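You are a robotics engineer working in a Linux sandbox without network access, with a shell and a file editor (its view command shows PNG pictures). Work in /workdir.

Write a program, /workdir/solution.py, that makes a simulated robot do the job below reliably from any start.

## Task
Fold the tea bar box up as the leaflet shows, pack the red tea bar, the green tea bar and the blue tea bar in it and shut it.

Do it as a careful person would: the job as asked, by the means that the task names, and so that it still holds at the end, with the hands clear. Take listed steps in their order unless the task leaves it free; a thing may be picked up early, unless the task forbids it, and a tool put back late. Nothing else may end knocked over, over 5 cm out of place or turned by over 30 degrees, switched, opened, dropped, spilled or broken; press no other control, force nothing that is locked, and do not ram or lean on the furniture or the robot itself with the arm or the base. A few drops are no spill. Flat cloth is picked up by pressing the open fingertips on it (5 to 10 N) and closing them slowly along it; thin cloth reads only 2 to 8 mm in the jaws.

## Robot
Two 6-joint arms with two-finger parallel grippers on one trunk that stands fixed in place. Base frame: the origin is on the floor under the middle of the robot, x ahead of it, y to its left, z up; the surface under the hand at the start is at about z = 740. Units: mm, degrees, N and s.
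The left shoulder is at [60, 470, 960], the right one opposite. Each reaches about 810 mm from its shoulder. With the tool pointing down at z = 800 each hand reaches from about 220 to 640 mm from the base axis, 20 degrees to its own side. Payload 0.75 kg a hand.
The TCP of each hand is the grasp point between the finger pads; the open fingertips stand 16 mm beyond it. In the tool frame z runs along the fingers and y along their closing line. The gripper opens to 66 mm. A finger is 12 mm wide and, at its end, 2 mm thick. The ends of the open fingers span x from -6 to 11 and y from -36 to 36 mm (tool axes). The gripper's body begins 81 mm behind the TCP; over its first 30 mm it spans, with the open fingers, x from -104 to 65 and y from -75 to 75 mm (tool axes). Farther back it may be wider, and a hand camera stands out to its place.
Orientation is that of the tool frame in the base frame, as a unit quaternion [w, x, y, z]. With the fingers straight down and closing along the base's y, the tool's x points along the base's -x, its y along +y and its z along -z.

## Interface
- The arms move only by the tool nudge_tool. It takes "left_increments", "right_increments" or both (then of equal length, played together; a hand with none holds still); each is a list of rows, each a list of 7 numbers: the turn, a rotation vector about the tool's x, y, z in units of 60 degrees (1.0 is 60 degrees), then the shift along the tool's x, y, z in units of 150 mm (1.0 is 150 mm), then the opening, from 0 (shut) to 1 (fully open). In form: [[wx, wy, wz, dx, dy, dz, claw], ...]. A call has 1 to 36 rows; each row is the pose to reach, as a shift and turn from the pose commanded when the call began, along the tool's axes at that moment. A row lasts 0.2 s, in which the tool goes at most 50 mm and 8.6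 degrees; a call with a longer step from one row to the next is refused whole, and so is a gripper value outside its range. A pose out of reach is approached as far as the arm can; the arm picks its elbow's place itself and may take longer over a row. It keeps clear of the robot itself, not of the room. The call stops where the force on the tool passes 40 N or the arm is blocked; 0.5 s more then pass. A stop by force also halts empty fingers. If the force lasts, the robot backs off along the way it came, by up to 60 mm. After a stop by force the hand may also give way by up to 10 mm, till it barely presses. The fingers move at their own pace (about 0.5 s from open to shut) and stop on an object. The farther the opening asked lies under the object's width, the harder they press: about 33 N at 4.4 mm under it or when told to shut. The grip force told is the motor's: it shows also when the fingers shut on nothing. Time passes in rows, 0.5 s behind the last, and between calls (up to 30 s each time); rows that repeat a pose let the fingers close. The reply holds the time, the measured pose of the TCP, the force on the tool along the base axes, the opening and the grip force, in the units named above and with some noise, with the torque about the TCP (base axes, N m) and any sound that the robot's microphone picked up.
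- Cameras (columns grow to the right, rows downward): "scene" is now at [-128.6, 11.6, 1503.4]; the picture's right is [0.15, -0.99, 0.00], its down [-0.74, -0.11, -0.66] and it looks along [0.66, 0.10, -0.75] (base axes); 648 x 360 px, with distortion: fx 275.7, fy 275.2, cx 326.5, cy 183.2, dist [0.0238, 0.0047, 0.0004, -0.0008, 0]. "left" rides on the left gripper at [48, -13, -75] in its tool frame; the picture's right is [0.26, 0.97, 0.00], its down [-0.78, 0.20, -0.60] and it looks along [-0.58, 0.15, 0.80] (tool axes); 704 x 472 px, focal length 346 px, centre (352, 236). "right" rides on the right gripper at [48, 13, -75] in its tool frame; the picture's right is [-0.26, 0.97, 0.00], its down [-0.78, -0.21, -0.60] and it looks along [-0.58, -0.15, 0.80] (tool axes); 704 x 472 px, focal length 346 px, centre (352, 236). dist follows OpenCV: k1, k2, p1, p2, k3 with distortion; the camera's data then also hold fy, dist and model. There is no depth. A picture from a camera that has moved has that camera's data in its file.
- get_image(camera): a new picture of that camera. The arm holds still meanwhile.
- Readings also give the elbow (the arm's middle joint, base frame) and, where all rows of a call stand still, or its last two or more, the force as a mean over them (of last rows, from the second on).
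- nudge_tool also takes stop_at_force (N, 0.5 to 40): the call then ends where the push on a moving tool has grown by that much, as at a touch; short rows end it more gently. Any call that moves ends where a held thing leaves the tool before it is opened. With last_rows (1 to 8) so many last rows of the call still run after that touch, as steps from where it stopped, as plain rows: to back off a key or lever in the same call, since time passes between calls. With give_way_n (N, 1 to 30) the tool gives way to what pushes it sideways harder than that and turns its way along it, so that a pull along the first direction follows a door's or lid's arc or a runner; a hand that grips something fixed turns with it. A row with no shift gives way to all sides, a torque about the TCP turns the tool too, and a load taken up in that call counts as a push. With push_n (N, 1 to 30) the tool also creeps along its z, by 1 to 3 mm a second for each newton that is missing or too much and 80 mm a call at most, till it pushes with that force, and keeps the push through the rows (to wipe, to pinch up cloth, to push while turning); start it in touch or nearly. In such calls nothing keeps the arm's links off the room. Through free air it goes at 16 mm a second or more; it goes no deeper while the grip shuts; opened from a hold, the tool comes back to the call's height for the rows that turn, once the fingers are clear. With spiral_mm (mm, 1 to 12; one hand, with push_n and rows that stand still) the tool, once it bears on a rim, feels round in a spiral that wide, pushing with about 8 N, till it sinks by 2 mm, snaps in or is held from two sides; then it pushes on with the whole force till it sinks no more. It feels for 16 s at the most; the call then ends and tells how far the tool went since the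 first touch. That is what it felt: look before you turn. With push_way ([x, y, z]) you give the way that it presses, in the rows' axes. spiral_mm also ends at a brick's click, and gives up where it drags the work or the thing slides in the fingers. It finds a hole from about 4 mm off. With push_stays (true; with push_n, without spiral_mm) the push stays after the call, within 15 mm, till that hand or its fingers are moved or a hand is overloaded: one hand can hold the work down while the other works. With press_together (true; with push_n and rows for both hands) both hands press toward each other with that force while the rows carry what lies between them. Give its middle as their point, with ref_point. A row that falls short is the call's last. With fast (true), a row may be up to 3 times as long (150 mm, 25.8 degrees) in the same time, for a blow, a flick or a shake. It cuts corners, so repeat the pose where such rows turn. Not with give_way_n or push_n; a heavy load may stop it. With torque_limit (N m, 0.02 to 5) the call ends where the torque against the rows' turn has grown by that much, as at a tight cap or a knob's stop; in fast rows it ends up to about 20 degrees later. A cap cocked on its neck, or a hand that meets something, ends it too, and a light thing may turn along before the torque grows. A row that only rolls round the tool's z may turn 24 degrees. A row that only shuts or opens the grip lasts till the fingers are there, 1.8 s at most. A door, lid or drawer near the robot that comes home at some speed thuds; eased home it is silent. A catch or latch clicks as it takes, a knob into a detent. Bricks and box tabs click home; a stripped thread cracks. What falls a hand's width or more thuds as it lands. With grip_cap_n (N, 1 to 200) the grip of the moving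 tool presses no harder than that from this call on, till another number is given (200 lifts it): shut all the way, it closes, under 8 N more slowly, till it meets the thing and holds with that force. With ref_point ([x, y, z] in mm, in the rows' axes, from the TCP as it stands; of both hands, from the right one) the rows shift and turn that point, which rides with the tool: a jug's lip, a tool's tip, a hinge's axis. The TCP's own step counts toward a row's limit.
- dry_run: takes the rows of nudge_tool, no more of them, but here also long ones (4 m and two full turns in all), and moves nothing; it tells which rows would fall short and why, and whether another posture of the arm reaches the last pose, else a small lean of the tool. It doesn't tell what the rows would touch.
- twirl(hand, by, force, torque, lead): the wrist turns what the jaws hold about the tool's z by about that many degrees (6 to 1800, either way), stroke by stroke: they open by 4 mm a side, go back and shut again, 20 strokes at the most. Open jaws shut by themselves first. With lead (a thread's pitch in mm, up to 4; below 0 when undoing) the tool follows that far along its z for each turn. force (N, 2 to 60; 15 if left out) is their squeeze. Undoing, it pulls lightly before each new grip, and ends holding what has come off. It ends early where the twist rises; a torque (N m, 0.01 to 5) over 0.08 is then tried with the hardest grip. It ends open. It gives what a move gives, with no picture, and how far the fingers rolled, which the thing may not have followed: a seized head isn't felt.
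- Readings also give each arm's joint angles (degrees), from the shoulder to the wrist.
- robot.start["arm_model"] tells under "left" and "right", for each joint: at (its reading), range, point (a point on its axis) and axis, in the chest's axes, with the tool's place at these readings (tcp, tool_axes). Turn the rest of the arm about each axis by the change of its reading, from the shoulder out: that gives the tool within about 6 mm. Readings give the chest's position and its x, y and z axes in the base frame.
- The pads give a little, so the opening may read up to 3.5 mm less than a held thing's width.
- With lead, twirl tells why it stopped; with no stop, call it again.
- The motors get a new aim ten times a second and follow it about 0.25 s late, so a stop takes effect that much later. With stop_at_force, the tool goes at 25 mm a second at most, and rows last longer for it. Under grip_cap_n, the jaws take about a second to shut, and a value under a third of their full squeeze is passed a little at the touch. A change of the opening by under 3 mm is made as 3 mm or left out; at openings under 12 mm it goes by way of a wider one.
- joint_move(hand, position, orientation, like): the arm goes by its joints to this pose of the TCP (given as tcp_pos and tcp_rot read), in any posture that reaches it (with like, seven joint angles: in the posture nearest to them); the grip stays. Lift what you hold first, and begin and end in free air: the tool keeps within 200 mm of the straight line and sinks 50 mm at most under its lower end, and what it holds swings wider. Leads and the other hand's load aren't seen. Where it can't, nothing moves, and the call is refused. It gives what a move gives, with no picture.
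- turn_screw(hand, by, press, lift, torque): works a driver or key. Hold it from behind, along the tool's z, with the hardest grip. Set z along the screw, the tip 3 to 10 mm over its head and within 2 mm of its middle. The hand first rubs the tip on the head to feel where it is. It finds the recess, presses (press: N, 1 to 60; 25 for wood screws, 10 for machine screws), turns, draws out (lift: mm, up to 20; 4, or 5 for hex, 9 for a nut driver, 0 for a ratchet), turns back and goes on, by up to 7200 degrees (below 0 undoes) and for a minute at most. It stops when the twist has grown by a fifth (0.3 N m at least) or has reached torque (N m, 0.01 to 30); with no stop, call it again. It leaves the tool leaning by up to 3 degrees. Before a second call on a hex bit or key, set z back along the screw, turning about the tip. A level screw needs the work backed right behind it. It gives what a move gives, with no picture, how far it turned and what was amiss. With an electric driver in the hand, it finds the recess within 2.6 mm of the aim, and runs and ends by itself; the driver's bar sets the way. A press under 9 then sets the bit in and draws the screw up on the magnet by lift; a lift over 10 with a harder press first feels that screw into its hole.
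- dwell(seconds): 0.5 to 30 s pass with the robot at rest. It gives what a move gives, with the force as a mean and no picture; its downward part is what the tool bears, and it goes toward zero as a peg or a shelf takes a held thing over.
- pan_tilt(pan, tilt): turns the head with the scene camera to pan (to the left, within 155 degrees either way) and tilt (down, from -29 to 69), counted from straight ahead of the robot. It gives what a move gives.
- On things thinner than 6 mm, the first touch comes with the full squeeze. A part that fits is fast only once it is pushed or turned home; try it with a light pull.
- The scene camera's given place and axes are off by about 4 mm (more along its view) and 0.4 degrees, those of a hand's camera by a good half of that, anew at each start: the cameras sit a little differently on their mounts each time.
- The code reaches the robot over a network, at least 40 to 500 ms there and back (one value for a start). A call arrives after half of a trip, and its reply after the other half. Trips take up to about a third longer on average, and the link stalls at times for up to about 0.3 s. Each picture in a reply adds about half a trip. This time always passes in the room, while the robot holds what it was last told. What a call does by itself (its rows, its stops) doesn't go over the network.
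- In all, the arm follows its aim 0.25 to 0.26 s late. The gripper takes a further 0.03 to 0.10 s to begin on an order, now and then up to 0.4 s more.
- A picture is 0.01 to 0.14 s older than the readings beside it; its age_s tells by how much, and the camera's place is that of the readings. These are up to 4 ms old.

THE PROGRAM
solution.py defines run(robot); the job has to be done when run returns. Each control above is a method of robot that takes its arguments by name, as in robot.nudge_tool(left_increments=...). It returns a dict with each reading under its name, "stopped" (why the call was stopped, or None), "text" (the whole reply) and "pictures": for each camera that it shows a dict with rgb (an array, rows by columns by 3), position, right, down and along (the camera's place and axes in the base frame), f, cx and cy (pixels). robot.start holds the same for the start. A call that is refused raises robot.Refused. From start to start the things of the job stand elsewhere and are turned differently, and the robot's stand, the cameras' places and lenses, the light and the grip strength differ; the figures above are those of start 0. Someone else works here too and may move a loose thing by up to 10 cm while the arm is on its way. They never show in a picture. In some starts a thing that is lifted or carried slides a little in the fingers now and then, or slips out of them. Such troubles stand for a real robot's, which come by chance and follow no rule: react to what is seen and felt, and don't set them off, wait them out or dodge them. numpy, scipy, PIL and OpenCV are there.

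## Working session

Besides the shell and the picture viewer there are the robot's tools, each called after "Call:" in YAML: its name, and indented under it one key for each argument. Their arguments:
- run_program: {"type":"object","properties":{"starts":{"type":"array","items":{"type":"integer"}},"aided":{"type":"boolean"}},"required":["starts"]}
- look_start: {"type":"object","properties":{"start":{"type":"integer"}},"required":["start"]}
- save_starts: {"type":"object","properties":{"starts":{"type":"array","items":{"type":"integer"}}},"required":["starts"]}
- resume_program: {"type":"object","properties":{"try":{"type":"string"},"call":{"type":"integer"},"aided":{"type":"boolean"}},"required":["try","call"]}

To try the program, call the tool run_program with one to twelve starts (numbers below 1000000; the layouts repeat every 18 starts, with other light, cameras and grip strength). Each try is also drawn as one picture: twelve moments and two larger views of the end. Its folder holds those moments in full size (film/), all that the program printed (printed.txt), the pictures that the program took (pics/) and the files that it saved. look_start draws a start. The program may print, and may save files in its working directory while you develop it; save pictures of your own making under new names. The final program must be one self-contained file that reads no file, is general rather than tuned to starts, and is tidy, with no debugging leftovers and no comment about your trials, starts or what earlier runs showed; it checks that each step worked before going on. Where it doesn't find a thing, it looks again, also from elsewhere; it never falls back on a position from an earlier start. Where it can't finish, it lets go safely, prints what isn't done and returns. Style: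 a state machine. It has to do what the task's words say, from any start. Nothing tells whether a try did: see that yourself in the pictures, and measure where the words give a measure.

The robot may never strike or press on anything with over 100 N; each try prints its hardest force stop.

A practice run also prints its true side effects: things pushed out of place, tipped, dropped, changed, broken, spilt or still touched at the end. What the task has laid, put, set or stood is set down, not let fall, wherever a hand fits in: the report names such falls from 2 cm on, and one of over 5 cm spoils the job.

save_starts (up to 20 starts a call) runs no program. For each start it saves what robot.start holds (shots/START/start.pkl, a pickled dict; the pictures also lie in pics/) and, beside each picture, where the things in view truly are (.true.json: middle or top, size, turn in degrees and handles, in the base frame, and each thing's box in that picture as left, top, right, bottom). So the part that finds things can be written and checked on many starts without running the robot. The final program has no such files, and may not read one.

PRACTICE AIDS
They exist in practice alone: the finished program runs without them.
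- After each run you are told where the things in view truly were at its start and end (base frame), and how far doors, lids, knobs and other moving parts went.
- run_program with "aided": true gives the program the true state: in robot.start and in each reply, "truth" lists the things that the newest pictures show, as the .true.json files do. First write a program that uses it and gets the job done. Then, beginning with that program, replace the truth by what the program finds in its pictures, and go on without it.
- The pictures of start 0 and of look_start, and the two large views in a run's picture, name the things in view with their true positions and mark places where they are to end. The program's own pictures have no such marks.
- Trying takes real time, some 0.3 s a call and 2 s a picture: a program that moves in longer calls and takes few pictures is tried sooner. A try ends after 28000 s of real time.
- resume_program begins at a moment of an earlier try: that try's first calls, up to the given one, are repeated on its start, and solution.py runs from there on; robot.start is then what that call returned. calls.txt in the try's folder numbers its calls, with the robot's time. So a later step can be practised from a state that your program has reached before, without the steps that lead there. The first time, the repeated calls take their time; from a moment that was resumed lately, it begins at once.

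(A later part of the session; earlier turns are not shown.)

Call:
run_program:
  starts: [1,3,5,8,12,13]
  aided: true

```text
start 1: the program ran to its end; ended at 167 s after 110 calls; force stops 1, the hardest at 40 N; side effects: none; picture: runs/059_start1/film.png
truly, at the start (base frame, mm): tea bar box middle [388.0, 113.0, 741.0], turned 14.0 degrees; tea bar middle [267.0, -215.0, 749.0], turned -123.0 degrees; tea bar box inside top [388.0, 114.0, 743.0], turned 14.0 degrees; tea bar middle [510.0, -282.0, 749.0], turned 6.0 degrees; tea bar middle [485.0, -170.0, 749.0], turned 144.0 degrees; tea bar box left side middle [282.0, 86.0, 741.0], turned to 0.0 degrees (shut 90.0, open 0.0); tea bar box back wall middle [366.0, 204.0, 741.0], turned to -0.0 degrees (shut 90.0, open 0.0); tea bar box left back ear middle [260.0, 177.0, 741.0], turned to 0.0 degrees (shut 90.0, open 0.0); tea bar box front wall middle [411.0, 21.0, 741.0], turned to -0.0 degrees (shut 90.0, open 0.0); tea bar box left front ear middle [306.0, -7.0, 741.0], turned to -0.0 degrees (shut 90.0, open 0.0); tea bar box wall top middle [418.0, -4.0, 741.0], turned to -0.0 degrees (shut 90.0, open 0.0); tea bar box right side middle [494.0, 139.0, 741.0], turned to 0.0 degrees (shut 90.0, open 0.0); tea bar box inner wall middle [424.0, -28.0, 741.0], turned to 0.0 degrees (shut 90.0, open 0.0); tea bar box right back ear middle [471.0, 230.0, 741.0], turned to 0.0 degrees (shut 90.0, open 0.0); tea bar box lid middle [344.0, 291.0, 741.0], turned to -0.0 degrees (shut 90.0, open 0.0); tea bar box left lid wing middle [247.0, 269.0, 741.0], turned to 0.0 degrees (shut 90.0, open 0.0)
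truly, at the end (base frame, mm): tea bar box middle [375.0, 58.0, 742.0], turned 5.0 degrees; tea bar middle [348.0, -341.0, 749.0], turned -123.0 degrees; tea bar box inside top [375.0, 60.0, 743.0], turned 5.0 degrees; tea bar middle [510.0, -282.0, 749.0], turned 6.0 degrees; tea bar middle [390.0, -240.0, 749.0], turned 144.0 degrees; tea bar box lid flap middle [353.0, 325.0, 742.0], turned to 0.0 degrees (shut 90.0, open 0.0); tea bar box left lid wing middle [261.0, 236.0, 742.0], turned to 0.1 degrees (shut 90.0, open 0.0); tea bar box lid middle [360.0, 241.0, 742.0], turned to -0.0 degrees (shut 90.0, open 0.0); tea bar box right lid wing middle [458.0, 252.0, 742.0], turned to 0.1 degrees (shut 90.0, open 0.0); tea bar box left back ear middle [259.0, 143.0, 742.0], turned to 0.1 degrees (shut 90.0, open 0.0); tea bar box back wall middle [367.0, 152.0, 742.0], turned to -0.0 degrees (shut 90.0, open 0.0); tea bar box inner wall middle [386.0, -87.0, 742.0], turned to 0.1 degrees (shut 90.0, open 0.0); tea bar box wall top middle [384.0, -61.0, 742.0], turned to -0.1 degrees (shut 90.0, open 0.0); tea bar box left front ear middle [274.0, -47.0, 742.0], turned to 0.1 degrees (shut 90.0, open 0.0); tea bar box right back ear middle [476.0, 160.0, 742.0], turned to 0.0 degrees (shut 90.0, open 0.0); tea bar box front wall middle [382.0, -36.0, 742.0], turned to 0.2 degrees (shut 90.0, open 0.0)
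truly, parts that move: tea bar box left side turns from 90 (shut) to 0 (open) degrees: 0 at the start, 0 to 0 on the way, 0 at the end; tea bar box back wall turns from 90 (shut) to 0 (open) degrees: -0 at the start, -0.1 to -0 on the way, -0 at the end; tea bar box left back ear turns from 90 (shut) to 0 (open) degrees: 0 at the start, 0 to 0.1 on the way, 0.1 at the end; tea bar box front wall turns from 90 (shut) to 0 (open) degrees: -0 at the start, -0 to 0.2 on the way, 0.2 at the end; tea bar box left front ear turns from 90 (shut) to 0 (open) degrees: -0 at the start, -0 to 0.1 on the way, 0.1 at the end; tea bar box wall top turns from 90 (shut) to 0 (open) degrees: -0 at the start, -0.1 to -0 on the way, -0.1 at the end; tea bar box right side turns from 90 (shut) to 0 (open) degrees: 0 at the start, 0 to 14.5 on the way, 2 at the end; tea bar box inner wall turns from 90 (shut) to 0 (open) degrees: 0 at the start, 0 to 0.1 on the way, 0.1 at the end
sides: the far side stands at 1 degrees only
sides: the right hand met something on its way

start 3: the program ran to its end; ended at 217 s after 140 calls; force stops 1, the hardest at 40 N; side effects: none; picture: runs/059_start3/film.png
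truly, at the start (base frame, mm): tea bar box middle [415.0, 97.0, 741.0], turned -14.0 degrees; tea bar middle [296.0, -107.0, 749.0], turned -26.0 degrees; tea bar box inside top [415.0, 99.0, 743.0], turned -14.0 degrees; tea bar middle [571.0, -37.0, 749.0], turned -122.0 degrees; tea bar middle [445.0, -132.0, 749.0], turned 116.0 degrees; tea bar box left side middle [309.0, 123.0, 741.0], turned to 0.0 degrees (shut 90.0, open 0.0); tea bar box left front ear middle [286.0, 29.0, 741.0], turned to -0.0 degrees (shut 90.0, open 0.0); tea bar box left back ear middle [331.0, 214.0, 741.0], turned to 0.0 degrees (shut 90.0, open 0.0); tea bar box front wall middle [392.0, 5.0, 741.0], turned to -0.0 degrees (shut 90.0, open 0.0); tea bar box back wall middle [437.0, 189.0, 741.0], turned to -0.0 degrees (shut 90.0, open 0.0); tea bar box wall top middle [386.0, -20.0, 741.0], turned to -0.0 degrees (shut 90.0, open 0.0); tea bar box inner wall middle [380.0, -45.0, 741.0], turned to 0.0 degrees (shut 90.0, open 0.0); tea bar box left lid wing middle [363.0, 301.0, 741.0], turned to 0.0 degrees (shut 90.0, open 0.0); tea bar box right side middle [521.0, 71.0, 741.0], turned to 0.0 degrees (shut 90.0, open 0.0); tea bar box lid middle [458.0, 275.0, 741.0], turned to -0.0 degrees (shut 90.0, open 0.0); tea bar box right front ear middle [498.0, -23.0, 741.0], turned to -0.0 degrees (shut 90.0, open 0.0)
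truly, at the end (base frame, mm): tea bar box middle [368.0, 57.0, 742.0], turned 1.0 degrees; tea bar middle [299.0, -237.0, 749.0], turned -26.0 degrees; tea bar box inside top [368.0, 59.0, 743.0], turned 1.0 degrees; tea bar middle [557.0, -252.0, 749.0], turned -122.0 degrees; tea bar middle [421.0, -253.0, 749.0], turned 115.0 degrees; tea bar box lid flap middle [361.0, 325.0, 742.0], turned to 0.0 degrees (shut 90.0, open 0.0); tea bar box left lid wing middle [264.0, 241.0, 742.0], turned to 0.1 degrees (shut 90.0, open 0.0); tea bar box lid middle [363.0, 240.0, 741.0], turned to -0.0 degrees (shut 90.0, open 0.0); tea bar box right lid wing middle [462.0, 246.0, 742.0], turned to 0.1 degrees (shut 90.0, open 0.0); tea bar box left back ear middle [257.0, 148.0, 742.0], turned to 0.1 degrees (shut 90.0, open 0.0); tea bar box inner wall middle [371.0, -88.0, 742.0], turned to 0.1 degrees (shut 90.0, open 0.0); tea bar box back wall middle [365.0, 151.0, 742.0], turned to -0.0 degrees (shut 90.0, open 0.0); tea bar box wall top middle [371.0, -63.0, 742.0], turned to -0.1 degrees (shut 90.0, open 0.0); tea bar box left front ear middle [261.0, -42.0, 742.0], turned to 0.1 degrees (shut 90.0, open 0.0); tea bar box front wall middle [370.0, -37.0, 742.0], turned to 0.1 degrees (shut 90.0, open 0.0); tea bar box right back ear middle [474.0, 153.0, 742.0], turned to 0.0 degrees (shut 90.0, open 0.0)
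truly, parts that move: tea bar box left side turns from 90 (shut) to 0 (open) degrees: 0 at the start, 0 to 0 on the way, 0 at the end; tea bar box left front ear turns from 90 (shut) to 0 (open) degrees: -0 at the start, -0 to 0.1 on the way, 0.1 at the end; tea bar box left back ear turns from 90 (shut) to 0 (open) degrees: 0 at the start, 0 to 0.1 on the way, 0.1 at the end; tea bar box front wall turns from 90 (shut) to 0 (open) degrees: -0 at the start, -0 to 0.1 on the way, 0.1 at the end; tea bar box back wall turns from 90 (shut) to 0 (open) degrees: -0 at the start, -0 to -0 on the way, -0 at the end; tea bar box wall top turns from 90 (shut) to 0 (open) degrees: -0 at the start, -0.2 to -0 on the way, -0.1 at the end; tea bar box inner wall turns from 90 (shut) to 0 (open) degrees: 0 at the start, 0 to 0.2 on the way, 0.1 at the end; tea bar box left lid wing turns from 90 (shut) to 0 (open) degrees: 0 at the start, 0 to 0.1 on the way, 0.1 at the end
sliding the blue bar: the right hand did not touch down where it should
sides: the far side stands at -5 degrees only
sides: the right hand met something on its way

start 5: the program ran to its end; ended at 193 s after 123 calls; force stops 1, the hardest at 40 N; side effects: none; picture: runs/059_start5/film.png
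truly, at the start (base frame, mm): tea bar box middle [411.0, 59.0, 741.0], turned 30.0 degrees; tea bar middle [351.0, -287.0, 749.0], turned 29.0 degrees; tea bar box inside top [410.0, 61.0, 743.0], turned 30.0 degrees; tea bar middle [475.0, -225.0, 749.0], turned -150.0 degrees; tea bar middle [623.0, -276.0, 749.0], turned -62.0 degrees; tea bar box left side middle [316.0, 5.0, 741.0], turned to 0.0 degrees (shut 90.0, open 0.0); tea bar box back wall middle [364.0, 141.0, 741.0], turned to -0.0 degrees (shut 90.0, open 0.0); tea bar box left back ear middle [269.0, 86.0, 741.0], turned to 0.0 degrees (shut 90.0, open 0.0); tea bar box front wall middle [457.0, -23.0, 741.0], turned to -0.0 degrees (shut 90.0, open 0.0); tea bar box left front ear middle [364.0, -79.0, 741.0], turned to -0.0 degrees (shut 90.0, open 0.0); tea bar box lid middle [319.0, 218.0, 741.0], turned to -0.0 degrees (shut 90.0, open 0.0); tea bar box wall top middle [470.0, -45.0, 741.0], turned to -0.0 degrees (shut 90.0, open 0.0); tea bar box left lid wing middle [232.0, 171.0, 741.0], turned to 0.0 degrees (shut 90.0, open 0.0); tea bar box right side middle [505.0, 113.0, 741.0], turned to 0.0 degrees (shut 90.0, open 0.0); tea bar box right back ear middle [458.0, 195.0, 741.0], turned to 0.0 degrees (shut 90.0, open 0.0); tea bar box inner wall middle [483.0, -67.0, 741.0], turned to 0.0 degrees (shut 90.0, open 0.0)
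truly, at the end (base frame, mm): tea bar box middle [369.0, 48.0, 742.0], turned 4.0 degrees; tea bar middle [351.0, -287.0, 749.0], turned 29.0 degrees; tea bar box inside top [369.0, 50.0, 743.0], turned 4.0 degrees; tea bar middle [475.0, -225.0, 749.0], turned -150.0 degrees; tea bar middle [623.0, -276.0, 749.0], turned -62.0 degrees; tea bar box lid flap middle [350.0, 315.0, 742.0], turned to 0.0 degrees (shut 90.0, open 0.0); tea bar box left lid wing middle [257.0, 227.0, 742.0], turned to 0.1 degrees (shut 90.0, open 0.0); tea bar box lid middle [356.0, 231.0, 741.0], turned to 0.0 degrees (shut 90.0, open 0.0); tea bar box right lid wing middle [455.0, 240.0, 742.0], turned to 0.1 degrees (shut 90.0, open 0.0); tea bar box inner wall middle [379.0, -97.0, 742.0], turned to 0.1 degrees (shut 90.0, open 0.0); tea bar box left back ear middle [254.0, 134.0, 742.0], turned to 0.1 degrees (shut 90.0, open 0.0); tea bar box back wall middle [362.0, 142.0, 741.0], turned to -0.0 degrees (shut 90.0, open 0.0); tea bar box wall top middle [377.0, -72.0, 742.0], turned to -0.1 degrees (shut 90.0, open 0.0); tea bar box left front ear middle [267.0, -56.0, 742.0], turned to 0.0 degrees (shut 90.0, open 0.0); tea bar box front wall middle [375.0, -46.0, 742.0], turned to 0.1 degrees (shut 90.0, open 0.0); tea bar box right back ear middle [471.0, 149.0, 743.0], turned to 0.0 degrees (shut 90.0, open 0.0)
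truly, parts that move: tea bar box left side turns from 90 (shut) to 0 (open) degrees: 0 at the start, 0 to 0 on the way, 0 at the end; tea bar box back wall turns from 90 (shut) to 0 (open) degrees: -0 at the start, -0 to -0 on the way, -0 at the end; tea bar box left back ear turns from 90 (shut) to 0 (open) degrees: 0 at the start, 0 to 0.1 on the way, 0.1 at the end; tea bar box front wall turns from 90 (shut) to 0 (open) degrees: -0 at the start, -0 to 0.1 on the way, 0.1 at the end; tea bar box left front ear turns from 90 (shut) to 0 (open) degrees: -0 at the start, -0 to -0 on the way, 0 at the end; tea bar box lid turns from 90 (shut) to 0 (open) degrees: -0 at the start, -0 to -0 on the way, 0 at the end; tea bar box wall top turns from 90 (shut) to 0 (open) degrees: -0 at the start, -0.2 to -0 on the way, -0.1 at the end; tea bar box left lid wing turns from 90 (shut) to 0 (open) degrees: 0 at the start, 0 to 0.1 on the way, 0.1 at the end
sides: the far side stands at -5 degrees only
sides: the right hand met something on its way

start 8: the program ran to its end; ended at 238 s after 158 calls; force stops 1, the hardest at 40 N; side effects: none; picture: runs/059_start8/film.png
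truly, at the start (base frame, mm): tea bar box middle [472.0, 231.0, 741.0], turned 12.0 degrees; tea bar middle [298.0, -79.0, 749.0], turned 153.0 degrees; tea bar box inside top [472.0, 233.0, 743.0], turned 12.0 degrees; tea bar middle [396.0, -75.0, 749.0], turned 69.0 degrees; tea bar middle [509.0, -235.0, 749.0], turned -148.0 degrees; tea bar box left front ear middle [385.0, 114.0, 741.0], turned to -0.0 degrees (shut 90.0, open 0.0); tea bar box left side middle [365.0, 209.0, 741.0], turned to 0.0 degrees (shut 90.0, open 0.0); tea bar box inner wall middle [502.0, 89.0, 741.0], turned to 0.0 degrees (shut 90.0, open 0.0); tea bar box wall top middle [497.0, 114.0, 741.0], turned to -0.0 degrees (shut 90.0, open 0.0); tea bar box left back ear middle [346.0, 301.0, 741.0], turned to 0.0 degrees (shut 90.0, open 0.0); tea bar box front wall middle [491.0, 139.0, 741.0], turned to -0.0 degrees (shut 90.0, open 0.0); tea bar box back wall middle [453.0, 324.0, 741.0], turned to -0.0 degrees (shut 90.0, open 0.0); tea bar box left lid wing middle [337.0, 393.0, 741.0], turned to 0.0 degrees (shut 90.0, open 0.0); tea bar box right side middle [579.0, 254.0, 741.0], turned to 0.0 degrees (shut 90.0, open 0.0); tea bar box right front ear middle [598.0, 159.0, 741.0], turned to -0.0 degrees (shut 90.0, open 0.0); tea bar box lid middle [434.0, 411.0, 741.0], turned to 0.0 degrees (shut 90.0, open 0.0)
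truly, at the end (base frame, mm): tea bar box middle [361.0, 57.0, 742.0], turned 8.0 degrees; tea bar middle [294.0, -235.0, 749.0], turned 153.0 degrees; tea bar box inside top [360.0, 59.0, 743.0], turned 8.0 degrees; tea bar middle [410.0, -261.0, 749.0], turned 69.0 degrees; tea bar middle [509.0, -235.0, 749.0], turned -148.0 degrees; tea bar box lid flap middle [323.0, 322.0, 742.0], turned to 0.0 degrees (shut 90.0, open 0.0); tea bar box lid middle [335.0, 238.0, 742.0], turned to -0.0 degrees (shut 90.0, open 0.0); tea bar box left lid wing middle [237.0, 227.0, 742.0], turned to 0.1 degrees (shut 90.0, open 0.0); tea bar box right lid wing middle [432.0, 255.0, 742.0], turned to 0.1 degrees (shut 90.0, open 0.0); tea bar box back wall middle [347.0, 150.0, 742.0], turned to -0.0 degrees (shut 90.0, open 0.0); tea bar box inner wall middle [381.0, -87.0, 742.0], turned to 0.1 degrees (shut 90.0, open 0.0); tea bar box left back ear middle [240.0, 134.0, 742.0], turned to 0.1 degrees (shut 90.0, open 0.0); tea bar box left front ear middle [266.0, -54.0, 742.0], turned to 0.1 degrees (shut 90.0, open 0.0); tea bar box wall top middle [378.0, -62.0, 742.0], turned to -0.1 degrees (shut 90.0, open 0.0); tea bar box right back ear middle [455.0, 165.0, 742.0], turned to 0.1 degrees (shut 90.0, open 0.0); tea bar box front wall middle [374.0, -36.0, 742.0], turned to 0.2 degrees (shut 90.0, open 0.0)
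truly, parts that move: tea bar box left front ear turns from 90 (shut) to 0 (open) degrees: -0 at the start, -0 to 0.1 on the way, 0.1 at the end; tea bar box left side turns from 90 (shut) to 0 (open) degrees: 0 at the start, 0 to 0.1 on the way, 0.1 at the end; tea bar box inner wall turns from 90 (shut) to 0 (open) degrees: 0 at the start, 0 to 0.1 on the way, 0.1 at the end; tea bar box wall top turns from 90 (shut) to 0 (open) degrees: -0 at the start, -0.1 to -0 on the way, -0.1 at the end; tea bar box left back ear turns from 90 (shut) to 0 (open) degrees: 0 at the start, 0 to 0.1 on the way, 0.1 at the end; tea bar box front wall turns from 90 (shut) to 0 (open) degrees: -0 at the start, -0 to 0.2 on the way, 0.2 at the end; tea bar box back wall turns from 90 (shut) to 0 (open) degrees: -0 at the start, -0.1 to -0 on the way, -0 at the end; tea bar box left lid wing turns from 90 (shut) to 0 (open) degrees: 0 at the start, 0 to 0.1 on the way, 0.1 at the end
sides: the far side stands at -3 degrees only
sides: the far side stands at 1 degrees only

start 12: the program ran to its end; ended at 181 s after 108 calls; force stops 1, the hardest at 40 N; side effects: none; picture: runs/059_start12/film.png
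truly, at the start (base frame, mm): tea bar box middle [347.0, 116.0, 741.0], turned -2.0 degrees; tea bar middle [232.0, -123.0, 749.0], turned 3.0 degrees; tea bar box inside top [347.0, 117.0, 743.0], turned -2.0 degrees; tea bar middle [384.0, -225.0, 749.0], turned 9.0 degrees; tea bar middle [487.0, -205.0, 749.0], turned -107.0 degrees; tea bar box left front ear middle [234.0, 24.0, 741.0], turned to -0.0 degrees (shut 90.0, open 0.0); tea bar box front wall middle [343.0, 21.0, 741.0], turned to -0.0 degrees (shut 90.0, open 0.0); tea bar box wall top middle [341.0, -4.0, 741.0], turned to -0.0 degrees (shut 90.0, open 0.0); tea bar box left side middle [237.0, 120.0, 741.0], turned to 0.0 degrees (shut 90.0, open 0.0); tea bar box inner wall middle [340.0, -30.0, 741.0], turned to 0.0 degrees (shut 90.0, open 0.0); tea bar box right front ear middle [451.0, 14.0, 741.0], turned to -0.0 degrees (shut 90.0, open 0.0); tea bar box left back ear middle [242.0, 214.0, 741.0], turned to 0.0 degrees (shut 90.0, open 0.0); tea bar box back wall middle [351.0, 210.0, 741.0], turned to -0.0 degrees (shut 90.0, open 0.0); tea bar box right side middle [456.0, 111.0, 741.0], turned to 0.0 degrees (shut 90.0, open 0.0); seconds bin middle [780.0, -310.0, 770.0], turned -93.0 degrees; tea bar box right back ear middle [459.0, 205.0, 741.0], turned to 0.0 degrees (shut 90.0, open 0.0)
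truly, at the end (base frame, mm): tea bar box middle [371.0, 56.0, 742.0], turned 1.0 degrees; tea bar middle [336.0, -312.0, 749.0], turned 3.0 degrees; tea bar box inside top [371.0, 58.0, 743.0], turned 1.0 degrees; tea bar middle [391.0, -225.0, 749.0], turned 11.0 degrees; tea bar middle [498.0, -252.0, 749.0], turned -107.0 degrees; tea bar box lid flap middle [367.0, 324.0, 741.0], turned to 0.0 degrees (shut 90.0, open 0.0); tea bar box left lid wing middle [269.0, 240.0, 742.0], turned to 0.0 degrees (shut 90.0, open 0.0); tea bar box lid middle [368.0, 239.0, 742.0], turned to -0.0 degrees (shut 90.0, open 0.0); tea bar box right lid wing middle [467.0, 244.0, 742.0], turned to 0.0 degrees (shut 90.0, open 0.0); tea bar box left back ear middle [261.0, 148.0, 742.0], turned to 0.1 degrees (shut 90.0, open 0.0); tea bar box inner wall middle [374.0, -90.0, 742.0], turned to -0.0 degrees (shut 90.0, open 0.0); tea bar box back wall middle [370.0, 150.0, 742.0], turned to 0.0 degrees (shut 90.0, open 0.0); tea bar box wall top middle [373.0, -64.0, 742.0], turned to -0.0 degrees (shut 90.0, open 0.0); tea bar box left front ear middle [264.0, -43.0, 742.0], turned to 0.0 degrees (shut 90.0, open 0.0); tea bar box front wall middle [373.0, -38.0, 742.0], turned to 0.1 degrees (shut 90.0, open 0.0); tea bar box right back ear middle [479.0, 151.0, 742.0], turned to 0.0 degrees (shut 90.0, open 0.0)
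truly, parts that move: tea bar box left front ear turns from 90 (shut) to 0 (open) degrees: -0 at the start, -0 to -0 on the way, 0 at the end; tea bar box front wall turns from 90 (shut) to 0 (open) degrees: -0 at the start, -0 to 0.1 on the way, 0.1 at the end; tea bar box wall top turns from 90 (shut) to 0 (open) degrees: -0 at the start, -0 to -0 on the way, -0 at the end; tea bar box left side turns from 90 (shut) to 0 (open) degrees: 0 at the start, 0 to 0 on the way, 0 at the end; tea bar box inner wall turns from 90 (shut) to 0 (open) degrees: 0 at the start, 0 to 0 on the way, -0 at the end; tea bar box right front ear turns from 90 (shut) to 0 (open) degrees: -0 at the start, -0 to -0 on the way, 0 at the end; tea bar box left back ear turns from 90 (shut) to 0 (open) degrees: 0 at the start, 0 to 0.1 on the way, 0.1 at the end; tea bar box back wall turns from 90 (shut) to 0 (open) degrees: -0 at the start, -0 to -0 on the way, 0 at the end
sides: the far side stands at -5 degrees only
sides: the right hand met something on its way

start 13: the program ran to its end; ended at 248 s after 137 calls; force stops 1, the hardest at 40 N; side effects: none; picture: runs/059_start13/film.png
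truly, at the start (base frame, mm): tea bar box middle [267.0, 55.0, 741.0], turned 34.0 degrees; tea bar middle [339.0, -284.0, 749.0], turned 172.0 degrees; tea bar box inside top [266.0, 57.0, 743.0], turned 34.0 degrees; tea bar middle [337.0, -198.0, 749.0], turned -144.0 degrees; tea bar middle [488.0, -203.0, 749.0], turned 143.0 degrees; tea bar box right front ear middle [411.0, 35.0, 741.0], turned to -0.0 degrees (shut 90.0, open 0.0); tea bar box right side middle [358.0, 116.0, 741.0], turned to 0.0 degrees (shut 90.0, open 0.0); tea bar box front wall middle [319.0, -23.0, 741.0], turned to -0.0 degrees (shut 90.0, open 0.0); tea bar box wall top middle [334.0, -45.0, 741.0], turned to -0.0 degrees (shut 90.0, open 0.0); tea bar box inner wall middle [348.0, -66.0, 741.0], turned to 0.0 degrees (shut 90.0, open 0.0); tea bar box right back ear middle [306.0, 194.0, 741.0], turned to 0.0 degrees (shut 90.0, open 0.0); tea bar box back wall middle [215.0, 134.0, 741.0], turned to -0.0 degrees (shut 90.0, open 0.0); tea bar box left front ear middle [230.0, -86.0, 741.0], turned to -0.0 degrees (shut 90.0, open 0.0); leaflet middle [616.0, 200.0, 873.0], turned -97.0 degrees; tea bar box right lid wing middle [246.0, 265.0, 741.0], turned to 0.0 degrees (shut 90.0, open 0.0); tea bar box lid middle [165.0, 208.0, 741.0], turned to -0.0 degrees (shut 90.0, open 0.0)
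truly, at the end (base frame, mm): tea bar box middle [350.0, 50.0, 742.0], turned 4.0 degrees; tea bar middle [341.0, -289.0, 749.0], turned 177.0 degrees; tea bar box inside top [350.0, 51.0, 743.0], turned 4.0 degrees; tea bar middle [298.0, -246.0, 749.0], turned -144.0 degrees; tea bar middle [487.0, -242.0, 749.0], turned 143.0 degrees; tea bar box lid flap middle [331.0, 317.0, 742.0], turned to 0.0 degrees (shut 90.0, open 0.0); tea bar box lid middle [337.0, 232.0, 741.0], turned to 0.0 degrees (shut 90.0, open 0.0); tea bar box left lid wing middle [238.0, 228.0, 742.0], turned to 0.1 degrees (shut 90.0, open 0.0); tea bar box right lid wing middle [435.0, 242.0, 742.0], turned to 0.1 degrees (shut 90.0, open 0.0); tea bar box inner wall middle [360.0, -96.0, 742.0], turned to 0.1 degrees (shut 90.0, open 0.0); tea bar box back wall middle [343.0, 144.0, 741.0], turned to -0.0 degrees (shut 90.0, open 0.0); tea bar box left back ear middle [235.0, 136.0, 742.0], turned to 0.1 degrees (shut 90.0, open 0.0); tea bar box wall top middle [358.0, -70.0, 742.0], turned to -0.1 degrees (shut 90.0, open 0.0); tea bar box left front ear middle [248.0, -54.0, 742.0], turned to 0.0 degrees (shut 90.0, open 0.0); tea bar box front wall middle [356.0, -44.0, 742.0], turned to 0.1 degrees (shut 90.0, open 0.0); tea bar box right back ear middle [452.0, 151.0, 742.0], turned to 0.1 degrees (shut 90.0, open 0.0)
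truly, parts that move: tea bar box right front ear turns from 90 (shut) to 0 (open) degrees: -0 at the start, -0 to 0.4 on the way, 0.3 at the end; tea bar box right side turns from 90 (shut) to 0 (open) degrees: 0 at the start, 0 to 1.4 on the way, 1.4 at the end; tea bar box front wall turns from 90 (shut) to 0 (open) degrees: -0 at the start, -0 to 0.2 on the way, 0.1 at the end; tea bar box wall top turns from 90 (shut) to 0 (open) degrees: -0 at the start, -0.1 to -0 on the way, -0.1 at the end; tea bar box inner wall turns from 90 (shut) to 0 (open) degrees: 0 at the start, 0 to 0.1 on the way, 0.1 at the end; tea bar box right back ear turns from 90 (shut) to 0 (open) degrees: 0 at the start, 0 to 0.1 on the way, 0.1 at the end; tea bar box back wall turns from 90 (shut) to 0 (open) degrees: -0 at the start, -0.1 to -0 on the way, -0 at the end; tea bar box left front ear turns from 90 (shut) to 0 (open) degrees: -0 at the start, -0 to 0.1 on the way, 0 at the end
sides: row 1 steps farther than a row can; nothing moved
sides: the right hand met something on its way
```

```bash
cd /workdir; for s in 1 5; do echo == $s; sed -n '/STATE sides/,$p' runs/059_start$s/log.txt | cut -c1-200 | head -34; done; grep -h -A3 "SEE calibrate" runs/059_start{1,3,5}/log.txt | cut -c1-200
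```

```text
== 1
104 #70 STATE sides
108 #71 hold_for/press/approach R(-1,-26,10) e(-1,1,0) F(-2,-1,1) w62 | 
109 #72 press/approach/settle R(-1,-26,10) e(-1,1,0) F(1,0,1) w62 | 
110 #73 press/approach/settle R(-1,-28,9) e(-1,-1,0) F(0,-1,0) w62 | 
110 #74 press/approach/settle R(1,-27,10) e(1,0,0) F(-1,-1,0) w62 | 
112 #75 sides/hold_for/press R(-1,-26,4) e(-1,1,-1) F(0,1,23) w62 | 
113 #76 sides/hold_for/press R(-1,-26,4) e(-1,1,-1) F(1,1,32) w62 | 
113 #77 SEE sides/hold_for [382.3  58.9   1.6] err[-2.9  1.7  0.2]
117 #78 lever/press/approach L(103,41,8) e(-2,-2,-1) F(-1,-1,1) w66 | 
118 #79 press/approach/settle L(103,43,8) e(-1,0,-1) F(2,-2,-1) w66 | 
118 #80 press/approach/settle L(105,42,9) e(0,0,0) F(0,1,-2) w66 | 
120 #81 fold_up/lever/press L(106,42,2) e(2,-1,-2) F(2,-2,12) w66 | 
123 #82 sides/fold_up/lever L(93,43,4) e(-5,0,-5) F(17,1,-1) w66 | box(381,57,741,3,0) 
124 #83 fold_up/lever/rise L(89,44,15) e(-6,1,-7) F(17,-1,-3) w66 | FS=14 box(379,57,741,3,0) 
126 #85 fold_up/lever/rise L(86,47,13) e(0,-1,1) F(-1,1,-1) w66 | FS=2 box(374,58,742,5,0) STOP stopped in row 4 (right hand): the force on the tool passed its limit at 40 N (the reading
128 #86 sides/fold_up L(109,36,23) e(7,-6,18) F(3,-3,-1) w66 | 
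131 #87 sides/fold_up L(64,38,48) e(7,-4,13) F(2,-2,-2) w22 | 
133 #88 sides/fold_up/follow L(55,38,41) e(6,-4,13) F(3,-3,-2) w22 | 
134 #89 fold_up/follow/insist L(52,39,38) e(3,-4,11) F(1,-1,0) w22 | 
135 #90 fold_up/follow/insist L(51,41,36) e(2,-2,8) F(-1,0,1) w22 | 
136 #91 fold_up/follow/insist L(46,44,27) e(-3,1,-1) F(-2,0,0) w22 | 
137 #92 sides/fold_up/follow L(40,45,7) e(-2,3,-11) F(1,0,1) w22 | 
138 #93 fold_up/follow/insist L(38,46,5) e(-4,4,-13) F(1,0,0) w22 | 
139 #94 fold_up/follow/insist L(39,46,7) e(-3,3,-10) F(2,-1,-2) w22 | 
140 #95 fold_up/follow/insist L(41,44,15) e(-1,1,-3) F(2,-1,-2) w22 | 
142 #96 sides/fold_up L(85,40,112) e(3,-3,13) F(0,0,-1) w22 | 
142 #98 SEE sides/check_fold [372.9  60.3   4.6] err[-2.1  2.1 -0.1] FFE=-33
!! sides: the far side stands at 1 degrees only
144 #99 let_go L(100,31,125) e(3,-2,13) F(3,-2,0) w30 | 
146 #100 let_go R(6,-26,13) e(6,1,10) F(0,0,-1) w66 | 
148 #101 let_go/lift R(7,-26,122) e(7,1,12) F(-1,0,-2) w66 | 
150 #102 let_go/park/travel L(-65,346,229) e(0,0,5) F(1,-1,1) w66 | 
153 #103 let_go/park/travel R(-116,-399,220) e(-1,3,6) F(2,2,0) w66 | 
153 #103 STATE sides
== 5
93 #61 STATE sides
98 #62 drag/press/approach L(7,181,9) e(5,-2,1) F(0,-1,1) w60 | 
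99 #63 press/approach/settle L(6,181,9) e(4,-2,1) F(1,0,-1) w60 | 
100 #64 press/approach/settle L(6,180,10) e(3,-3,2) F(3,-1,-2) w60 | 
100 #65 press/approach/settle L(4,182,9) e(1,-1,1) F(1,-1,0) w60 | 
101 #66 press/approach/settle L(2,183,7) e(-1,0,-1) F(0,-1,0) w60 | 
103 #67 slide_box/drag/press L(1,183,2) e(-1,0,-1) F(-1,1,8) w60 | 
106 #68 drag/press/approach R(0,-96,3) e(-3,-1,-5) F(-1,-2,3) w60 | 
107 #69 press/approach/settle R(4,-92,7) e(1,3,-1) F(-1,0,-2) w60 | 
108 #70 press/approach/settle R(2,-94,8) e(0,1,0) F(3,3,-0) w60 | 
110 #71 slide_box/drag/press R(3,-96,3) e(1,-1,0) F(1,-1,9) w60 | 
112 #72 place_for/slide_box/drag L(19,178,2) e(-3,-1,-1) F(-4,2,7) w60 R(3,-99,3) e(7,-1,0) F(7,3,12) w60 | box(382,50,742,3,0) 
113 #73 slide_box/drag/insist R(3,-99,3) e(7,-2,0) F(7,3,11) w60 | 
114 #74 slide_box/drag/insist R(0,-99,3) e(4,-2,0) F(7,4,11) w60 | 
115 #75 slide_box/drag/insist R(-1,-100,3) e(3,-2,0) F(7,3,10) w60 | box(380,49,742,1,0) 
117 #76 slide_box/drag/lift L(23,178,91) e(1,-2,1) F(-1,0,-2) w60 | 
118 #77 slide_box/drag/lift R(-1,-97,93) e(3,0,3) F(0,0,-1) w60 | 
120 #78 slide_box/aside/travel L(0,286,152) e(0,-1,-2) F(2,-1,-1) w60 | 
123 #79 slide_box/aside/travel R(3,-236,137) e(3,1,2) F(2,2,-1) w60 | 
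123 #80 SEE sides/hold_for/place_for [375.7  51.4   1.1] err[-2.9  3.  -0.1]
126 #81 hold_for/press/approach R(6,-25,12) e(6,2,2) F(-2,-2,1) w63 | 
127 #82 press/approach/settle R(2,-26,10) e(2,1,0) F(2,2,-2) w63 | 
128 #83 press/approach/settle R(-1,-28,10) e(-1,-1,0) F(2,2,-1) w63 | 
129 #84 press/approach/settle R(-1,-28,10) e(-1,0,0) F(1,0,-0) w63 | 
131 #85 sides/hold_for/press R(1,-26,4) e(1,1,-1) F(3,5,23) w63 | 
132 #86 sides/hold_for/press R(1,-26,4) e(1,1,-1) F(3,5,27) w63 | 
132 #87 SEE sides/hold_for [375.4  51.1   1.3] err[-3.2  2.7  0.2]
136 #88 lever/press/approach L(106,41,9) e(2,-1,0) F(0,0,1) w66 | 
137 #89 press/approach/settle L(106,43,8) e(2,0,0) F(4,-3,-1) w66 | 
138 #90 press/approach/settle L(106,41,10) e(2,-1,2) F(4,-4,-1) w66 | 
139 #91 press/approach/settle L(103,44,6) e(-2,2,-2) F(2,-2,-0) w66 | 
140 #92 press/approach/settle L(107,40,13) e(3,-2,5) F(-2,2,1) w66 | 
142 #93 fold_up/lever/press L(106,42,2) e(1,0,-1) F(1,-2,8) w66 | 
143 #94 fold_up/lever/press L(106,42,2) e(1,0,-1) F(1,-1,12) w66 | 
27 #18 SEE calibrate [385.  114.6  14. ] err[-3.1  1.7  0. ]
  CAL scene  [ 0.3 -0.5  0.1 -2.1 -1.4 -0. ] [(206, 206, 0.02)]
  CAL left [ 0.6  0.1  0.1 -2.6  0.7  0.6] [ 0.1 -0.  -0.1 -2.6  0.3 -2. ] [(152, 156, 0.24), (96, 97, 0.11), (98, 98, 0.17)]
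  CAL right [ 0.7  0.2  0.2 -1.4 -0.5  1.6] [-0.   0.1  0.1  2.  -0.2  3.6] [(194, 195, 0.08), (64, 65, 0.12), (55, 57, 0.2)]
--
104 #70 SEE calibrate [382.3  58.9   1.5] err[-2.7  1.6  0.1]
  CAL scene  [ 0.3 -0.5 -0.  -2.6 -1.7  0.9] [(210, 210, 0.01)]
  CAL left [ 0.8  0.1  0.1 -2.8  0.6  0.8] [ 0.1 -0.  -0.1 -2.6  0.4 -1.9] [(73, 74, 0.3), (76, 80, 0.53), (57, 63, 0.5), (77, 79, 0.57)]
  CAL right [ 0.5  0.2  0.2 -1.3 -0.6  1.4] [-0.1  0.1  0.1  2.  -0.2  3.5] [(65, 66, 0.39), (54, 55, 0.49), (56, 59, 0.52), (26, 30, 0.75)]
--
28 #18 SEE calibrate [414.7  96.4 -14.1] err[-0.4 -0.6 -0.6]
  CAL scene  [-0.1 -0.1  0.  -0.5  0.4 -0.4] [(214, 214, 0.01)]
  CAL left [ 1.8  0.2  0.1 -3.5 -2.1 -1.4] [-0.  -0.2  0.  -0.8 -0.7  0.4] [(185, 189, 0.17), (121, 123, 0.22), (70, 71, 0.21)]
  CAL right [ 0.1  0.1 -0.2  1.   0.1 -2.2] [-0.1  0.1 -0.   3.6  2.1 -5. ] [(166, 168, 0.08), (83, 84, 0.21), (57, 57, 0.19)]
--
149 #97 SEE calibrate [379.5  57.6  -2.2] err[ 1.1  1.2 -0.2]
  CAL scene  [-0.  -0.2  0.  -1.1  0.1  0.2] [(214, 214, 0.01)]
  CAL left [ 1.5  0.2  0.1 -3.5 -2.  -1.4] [ 0.  -0.2  0.  -0.8 -0.7  0.4] [(80, 82, 0.31), (81, 82, 0.38), (58, 63, 0.55), (78, 78, 0.24)]
  CAL right [-0.1  0.3 -0.5  1.   0.1 -2.5] [-0.2  0.1 -0.1  3.6  2.  -5. ] [(70, 71, 0.17), (54, 54, 0.24), (60, 63, 0.4), (33, 39, 0.83)]
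--
30 #18 SEE calibrate [405.7  61.9  30.1] err[-4.9  2.9  0.4]
  CAL scene  [ 0.3 -0.3 -0.  -1.5 -1.4 -0.6] [(189, 189, 0.05)]
  CAL left [-0.8 -0.1  0.3  1.   1.9 -0.6] [ 0.1 -0.3  0.   0.  -1.5  0.9] [(171, 176, 0.13), (87, 89, 0.1), (82, 83, 0.36)]
  CAL right [-0.4 -0.2  0.3  3.3 -0.1 -1.1] [ 0.1  0.1 -0.1  0.3  2.7 -0.1] [(170, 171, 0.06), (88, 88, 0.12), (45, 45, 0.18)]
--
93 #61 SEE calibrate [375.6  54.2   5.3] err[-3.4  2.2  0.4]
  CAL scene  [ 0.4 -0.4 -0.4 -1.4 -1.4 -0.9] [(216, 216, 0.02)]
  CAL left [-0.9 -0.1  0.2  1.   2.  -0.7] [ 0.1 -0.2  0.1 -0.1 -1.5  1.1] [(80, 83, 0.25), (80, 81, 0.28), (59, 64, 0.37), (81, 84, 0.39)]
  CAL right [-0.7 -0.1  0.1  3.4  0.  -1.6] [ 0.2  0.1 -0.1  0.1  2.6 -0. ] [(66, 66, 0.16), (56, 56, 0.14), (58, 59, 0.24), (32, 32, 0.31)]
```

```bash
cd /workdir; sed -n 60,152p dev/e3.py | cut -c1-250; grep -h "STOP\|stopped" runs/0[0-5]*/log.txt | cut -c1-260 | sort | uniq | tail -8
```

```text
    def drag(s,goal):
        m=s.mover
        f={'left':lambda b:b.pose@fingertip(vec(0,183,CARD),Z,leaning(-X)),'right':lambda b:b.pose@fingertip(vec(0,-80,CARD),Z,leaning(X,0,-25))}
        for k in range(3):
            a=s.box.place
            if (abs(a-goal)<[7,9,2.5]).all(): return
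            for h in HANDS: s.land(h,f[h](s.box),11,0)
            n=int(np.hypot(*(goal-a)[:2])/14+abs(goal-a)[2]/4)+2
            m.send({h:s.arms[h].steps([f[h](Box(*(a+(goal-a)*t))) for t in np.arange(1,n+1)/n],[0]*n) for h in HANDS}); report(s,'dragged',HANDS)
            for i in range(3):
                if max(np.linalg.norm(b.pose.p-b.target.p) for b in s.arms.values())<4: break
                for h in HANDS: m.stiffen(h,25)
                m.send({h:b.steps([b.target],[0]) for h,b in s.arms.items()})
            report(s,f'dragged {i}',HANDS)
            for h in HANDS: s.lift(h)
            s.box.place=goal; s.look('dragged')
    def aside(s,h):
        a=s.arms[h]
        if a.push.any(): s.lift(h,80)
        s.mover.go(h,s.box.pose@Pose([0,a.side*230,150],leaning(CLOSING[h],0,a.side*10)),mm=45,free=True)
    def hold(s,h,point,lean,opening=0,force=24):
        a=s.arms[h]
        if a.push.any(): s.lift(h,80)
        s.land(h,s.box.pose@fingertip(vec(*point,CARD),Z,leaning(CLOSING[h],0,a.side*lean),opening),force,opening,80); report(s,'hold',[h])
    def lever(s,h,frame,closing,L,top,F,tilt=-6,w=66,up=60,sure=24):
        m,a=s.mover,s.arms[h]; out=frame.R[:,0]; z0=2*sin(-tilt); first=np.degrees(5/L)
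        at=lambda t,o=0:jaws(frame,closing,L*cos(t)+o,z0+L*sin(t),tilt,w,True)
        def rise(t0,t1,P):
            T=np.linspace(t0,t1,int(max((t1-t0)/8,np.radians(t1-t0)*L/11))+2)
            m.play(h,[at(t) for t in T],pushes=[-P*cos(t)*out-Z*max(0,F*(sin(t)-.38)) for t in T])
        for k in range(3):
            s.land(h,at(0,6),14,w,up if k==0 else 12); p=a.push; P=F*1.2
            m.play(h,[at(0,4),at(0,2)]+[at(0)]*5+[at(first/2),at(first)],pushes=[p-out*P*f for f in(.4,.8,1,1)]+[p*f-out*P for f in(.7,.45,.2,0,0)]); report(s,'  pushed',[h])
            if a.force@out>F/4:
                P+=np.clip(F-a.force@out,-4,8)*1.2
                rise(first,sure,P); report(s,f'levered {k}',[h])
            if a.force@out>F/4:
                rise(sure,top,P*.9); report(s,f'levered on',[h]); a.push=np.zeros(3); return at
            a.push=np.zeros(3); F*=1.12
            m.play(h,[at(sure,0),at(sure,L*(1-cos(sure))+6)])
        raise Trouble('lever')
    def force_path(s,h,poses,openings=None,chunk=3,within=2.5,limit=24,tag=None):
        m,a=s.mover,s.arms[h]; W=np.broadcast_to(a.opening if openings is None else openings,len(poses))
        for k in range(0,len(poses),chunk):
            stop=m.play(h,poses[k:k+chunk],W[k:k+chunk])
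            if stop and 'held' in stop: m.play(h,poses[k:k+chunk][-1:],W[k:k+chunk][-1:])
            for i in range(3):
                if np.linalg.norm(a.pose@(TIP*Z)-a.target@(TIP*Z))<within or np.linalg.norm(a.force)>limit: break
                m.stiffen(h,limit); m.play(h,[a.target])
            if tag: report(s,f'{tag} {k} i{i}',[h])
    def arc(s,name,along,closing,length,final,F,tilt=-6,lean=0,w0=66,w1=22,tilt1=None):
        m,a=s.mover,s.arms['left']; frame=s.box.crease(name,along); top=38; th0=kept(top)-2
        at=s.lever('left',frame,closing,length,top,F,tilt,w=w0)
        edge=lambda t:length*way(t)+1.5*way(t-90)+[0,1.5]
        low=lambda t:np.interp(t,[35,70],[edge(th0)[1]-2,9]); W=lambda t:np.interp(t,[40,105],[w0,w1])
        tl=lambda t:np.interp(t,[40,125],[tilt,tilt1 or tilt])
        tip=lambda t,pre:jaws(frame,closing,*(edge(t)-low(t)*way(max(t,86+tl(t)))-pre*way(max(t-90,0))),tl(t),W(t),True,np.interp(t,[40,110],[0,lean]))
        m.play('left',[at(top),at(top-8,5),at(top-18,8),tip(th0,-8),tip(th0,-6)]); report(s,f'dropped',['left'])
        T=np.linspace(th0,120,11)[1:]
        m.play('left',[tip(th0,0),tip(th0,5)]+[tip(t,np.interp(t,[60,120],[5,2])) for t in T],[w0]*3+[W(t) for t in T[:-1]]); report(s,f'arc 120',['left'])
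        if final>120: s.force_path('left',[tip(t,0) for t in np.linspace(120,final,7)[1:]],w1,within=1.5,limit=26,tag='arc')
        a.strain=np.zeros(6); P=[tip(t,-2) for t in np.linspace(final,max(kept(final)+8,95),5)]
        m.play('left',P+between(P[-1],P[-1].shifted(Z*60+frame.R[:,0]*10),20,8)); s.box.angles[name]=kept(final); s.look()
    def ear(s,h,name,final,r=44,z=17):
        m,a=s.mover,s.arms[h]; panel=PANELS[name]; side=PANELS[panel.parent]
        inward,along=-side.outward,panel.outward; outer=-np.sign(CLOSING[h]@inward)
        hinge=vec(side.hinge[0],panel.hinge[1],z)-inward*z*cos(s.box.angles[panel.parent]); R=leaning(CLOSING[h],0,along[1]*24)
        def at(b,w,finger,clear=0,r=r):
            n=along*sin(b)-inward*cos(b)
            return s.box.pose@fingertip(hinge+r*(along*cos(b)+inward*sin(b))+n*(1.5+clear),n,R,w,finger),w
        astride=lambda b,gap,clear=0:at(b,min(66,r*sin(b)-1.5*cos(b)+1.5+gap),-outer,clear)
        play=lambda P:m.play(h,[p for p,w in P+P[-1:]],[w for p,w in P[:1]+P])
        b0=s.box.angles[name]
        start=(at(min(b0,30),40,outer,8) if b0>0 else at(0,40,outer,10-58*sin(b0)))[0]
        s.come(h,start,40,55); first=np.clip(b0,0,30)
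        play([(p,40) for p in between(start,at(first,40,outer)[0],15,8)]+[at(b,np.interp(b,[20,70],[40,22]),outer) for b in np.linspace(first,102,8)[1:]]+[at(102,w,outer,0,34) for w in(10,0)]); report(s,'ear 102',[h])
        play([at(84,w,-outer,0,34) for w in(0,14,28,42,56)]+[astride(b,np.interp(b,[90,130,final],[13,4,0])) for b in np.linspace(96,final,8)]+[astride(final,0)]); report(s,'ear squeezed',[h])
        P=[astride(b,np.interp(b,[110,final],[20,8]),3) for b in np.linspace(final,kept(final)-10,6)]
        play(P+[(p,P[-1][1]) for p in between(P[-1][0],P[-1][0].shifted(Z*70),35,8)]); s.box.angles[name]=kept(final); s.look()
    def sides(s):
        s.aside('left'); s.hold('right',(0,-25),32,62,30)
        for side,al,cl in(('near side',-40,-X),('far side',40,-X)): s.arc(side,al,cl,45,159,18,lean=12)
    def ears(s):
        s.aside('right'); s.hold('left',(0,100),25,60)
        for name in('near front ear','far front ear'): s.ear('right',name,152)
        s.aside('left'); s.hold('right',(0,-104),8,60)
        for name in('near back ear','far back ear'): s.ear('left',name,172,40)
    def on(s,names,A,y,off=0):
        return (s.box.crease(names[0]).inverse()@(s.box.panel_pose(names[-1],dict(zip(names,A)))@vec(0,y,-off)))[[0,2]]
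    def chain_path(s,keys,step=8):
        K=np.array(keys,float); phi=K.sum(1); P=np.linspace(phi[0],phi[-1],int(abs(phi[-1]-phi[0])/step)+2)
        return [vec(*(np.interp(p,phi,K[:,j]) for j in range(K.shape[1]))) for p in P]
    def front(s):
524 #298 back: FW=89 WT=83 IW=96 NBE=92 NWing=1.3 FS=90 FBE=94 FWing=0.2 | box [2.6 0.2 2. ] yaw 0 | l tip [ 97.1 193.3  11.7] e [0. 0. 0.] F [-0.7 -1.1  5.2] w 56.3 stopped in row 4 (left hand): the force on the tool passed its limit at 43 N (the readings are
528 #300 rolled: FW=89 WT=83 IW=96 NBE=92 NWing=1.3 FS=90 FBE=94 FWing=0.2 | box [3.6 0.1 2. ] yaw -1 | l tip [ 95.3 191.8   5.4] e [0. 0. 0.] F [-2.5  1.3  1.1] w 21.9 stopped in row 4 (left hand): the force on the tool passed its limit at 46 N (the readings 
529 #301 back: FW=89 WT=83 IW=96 NBE=92 NWing=1.3 FS=90 FBE=94 FWing=0.3 | box [ 1.6 -0.8  2. ] yaw 0 | l tip [ 95.9 191.    7.9] e [0. 0. 0.] F [-2.   0.3  1. ] w 34.9 stopped in row 5 (left hand): the force on the tool passed its limit at 53 N (the readings 
533 #303 rolled: FW=89 WT=83 IW=96 NBE=92 NWing=1.3 FS=90 FBE=94 | box [ 5.5 -1.9  2. ] yaw 0 | l tip [103.8 189.9   7. ] e [0. 0. 0.] F [-2.5  0.2  0.1] w 19.1 stopped in row 5 (left hand): the force on the tool passed its limit at 44 N (the readings are from
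548 #313 rolled: FW=89 WT=83 IW=96 NBE=92 NWing=1.3 FS=90 FBE=94 FWing=0.2 | box [2.6 0.7 2. ] yaw -0 | l tip [ 93.9 193.    9.1] e [0. 0. 0.] F [-3.7  0.9  0.1] w 45.7 stopped in row 5 (left hand): the force on the tool passed its limit at 45 N (the readings 
605 #362 lid up: FW=47 WT=57 IW=63 F=98 NS=89 NBE=92 FS=89 FBE=94 | box [ 0.2 -3.8  2. ] yaw -1 | l tip [ -0.5 252.    2.6] e [0.1 0.2 0.2] F [-1.3 -0.2  0.8] w 0.0 stopped in row 4 (left hand): the force on the tool passed its limit at 53 N (the readings are 
646 #480 wall 4 i0: WT=6 NS=91 NFE=-4 NBE=-4 FS=93 FFE=-9 FBE=-7 | box [0.9 1.1 1. ] yaw -0 | r tip [-35.5 -82.5  53.3] e [0. 0. 0.] F [ 0.8 -0.3  0.6] w 60.8 stopped in row 9 (right hand): the force on the tool passed its limit at 43 N (the readings are from 
758 #458 press 3 i0: FW=89 WT=83 IW=96 BW=86.0 L=81.9 F=65.6 NS=90 NWing=99 FS=90 FWing=98 | box [10.8 10.   1. ] yaw 2 | r tip [ 14.3 -52.7  67.3] e [0. 0. 0.] F [ 1.1 -1.3  3.3] w 10.1 stopped in row 4 (right hand): the force on the tool passed its limit at 
```

```bash
cd /workdir; for s in 3 5 8 12 13; do echo == $s; sed -n '/STATE sides/,$p' runs/059_start$s/log.txt | grep -B5 -A1 -m1 STOP | cut -c1-170; done; grep -l "FS=" runs/0[0-5]*/log.txt | tr '\n' ' '
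```

```text
== 3
166 #109 press/approach/settle L(105,43,8) e(0,1,0) F(-2,3,-1) w66 | 
168 #110 fold_up/lever/press L(106,42,3) e(1,0,-1) F(0,0,10) w66 | 
168 #111 fold_up/lever/press L(106,42,3) e(2,0,-1) F(0,0,15) w66 | 
171 #112 sides/fold_up/lever L(95,42,5) e(-4,-1,-4) F(16,0,0) w66 | box(376,56,741,-1,0) 
173 #113 fold_up/lever/rise L(88,45,13) e(-6,2,-9) F(17,-2,-1) w66 | FS=9 box(372,56,741,0,0) 
174 #115 fold_up/lever/rise L(86,46,8) e(0,0,0) F(1,0,0) w66 | FS=1 box(368,58,741,1,0) STOP stopped in row 4 (right hand): the force on the tool passed its limit at 40 N
177 #116 sides/fold_up L(110,36,24) e(8,-6,19) F(6,-3,-1) w66 | 
== 5
140 #92 press/approach/settle L(107,40,13) e(3,-2,5) F(-2,2,1) w66 | 
142 #93 fold_up/lever/press L(106,42,2) e(1,0,-1) F(1,-2,8) w66 | 
143 #94 fold_up/lever/press L(106,42,2) e(1,0,-1) F(1,-1,12) w66 | 
146 #95 sides/fold_up/lever L(91,42,5) e(-7,0,-4) F(15,-1,-3) w66 | box(374,47,741,3,0) 
147 #96 fold_up/lever/rise L(87,42,19) e(-8,0,-3) F(17,0,-2) w66 | FS=19 box(372,47,741,3,0) 
149 #98 fold_up/lever/rise L(85,45,17) e(0,0,0) F(-2,2,0) w66 | FS=5 box(368,47,741,4,0) STOP stopped in row 4 (right hand): the force on the tool passed its limit at 40 
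152 #99 sides/fold_up L(109,36,23) e(7,-7,17) F(3,-3,-1) w66 | 
== 8
201 #134 press/approach/settle L(103,41,7) e(-2,-2,-2) F(3,-2,-2) w66 | 
202 #135 press/approach/settle L(106,43,9) e(1,0,1) F(4,-3,-1) w66 | 
204 #136 fold_up/lever/press L(104,45,4) e(-1,2,0) F(-2,1,11) w66 | 
206 #137 sides/fold_up/lever L(92,45,5) e(-6,3,-3) F(18,0,-3) w66 | box(366,55,741,6,0) 
208 #138 fold_up/lever/rise L(90,47,16) e(-5,4,-6) F(17,1,-2) w66 | FS=14 
209 #140 fold_up/lever/rise L(86,51,10) e(0,0,0) F(0,-1,-0) w66 | FS=2 box(361,57,741,8,0) STOP stopped in row 4 (right hand): the force on the tool passed its limit at 4
212 #141 sides/fold_up L(108,40,23) e(6,-3,17) F(2,-2,-1) w66 | 
== 12
126 #77 press/approach/settle L(105,42,6) e(0,0,-2) F(2,-3,-1) w66 | 
127 #78 press/approach/settle L(104,43,9) e(0,0,0) F(5,-3,-2) w66 | 
129 #79 fold_up/lever/press L(104,44,4) e(-1,1,0) F(-3,2,14) w65 | 
131 #80 sides/fold_up/lever L(91,44,5) e(-7,2,-3) F(18,-2,-2) w66 | box(375,54,741,0,0) 
133 #81 fold_up/lever/rise L(89,45,17) e(-5,2,-5) F(18,-1,-2) w66 | FS=15 
135 #83 fold_up/lever/rise L(87,48,11) e(0,0,0) F(-1,0,0) w66 | FS=2 box(370,56,742,1,0) STOP stopped in row 4 (right hand): the force on the tool passed its limit at 40 
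138 #84 sides/fold_up L(111,36,24) e(8,-6,18) F(4,-3,-1) w66 | 
== 13
runs/023_start0/log.txt runs/024_start0/log.txt runs/026_start0/log.txt runs/027_start0/log.txt runs/028_start0/log.txt runs/029_start0/log.txt runs/032_start0/log.txt runs/032_start4/log.txt runs/033_start0/log.txt runs/033_start4/log.txt runs/034_start4/log.txt runs/035_start4/log.txt runs/036_start4/log.txt runs/037_start4/log.txt runs/038_start4/log.txt runs/039_start4/log.txt runs/040_start4/log.txt runs/041_start4/log.txt runs/042_start4/log.txt runs/043_start4/log.txt runs/044_start4/log.txt runs/045_start4/log.txt runs/046_start4/log.txt runs/047_start4/log.txt runs/048_start4/log.txt runs/049_start4/log.txt runs/050_start4/log.txt runs/051_start4/log.txt runs/052_start4/log.txt runs/053_start4/log.txt runs/054_start4/log.txt runs/055_start4/log.txt runs/059_start1/log.txt runs/059_start12/log.txt runs/059_start3/log.txt runs/059_start5/log.txt runs/059_start8/log.txt 
```

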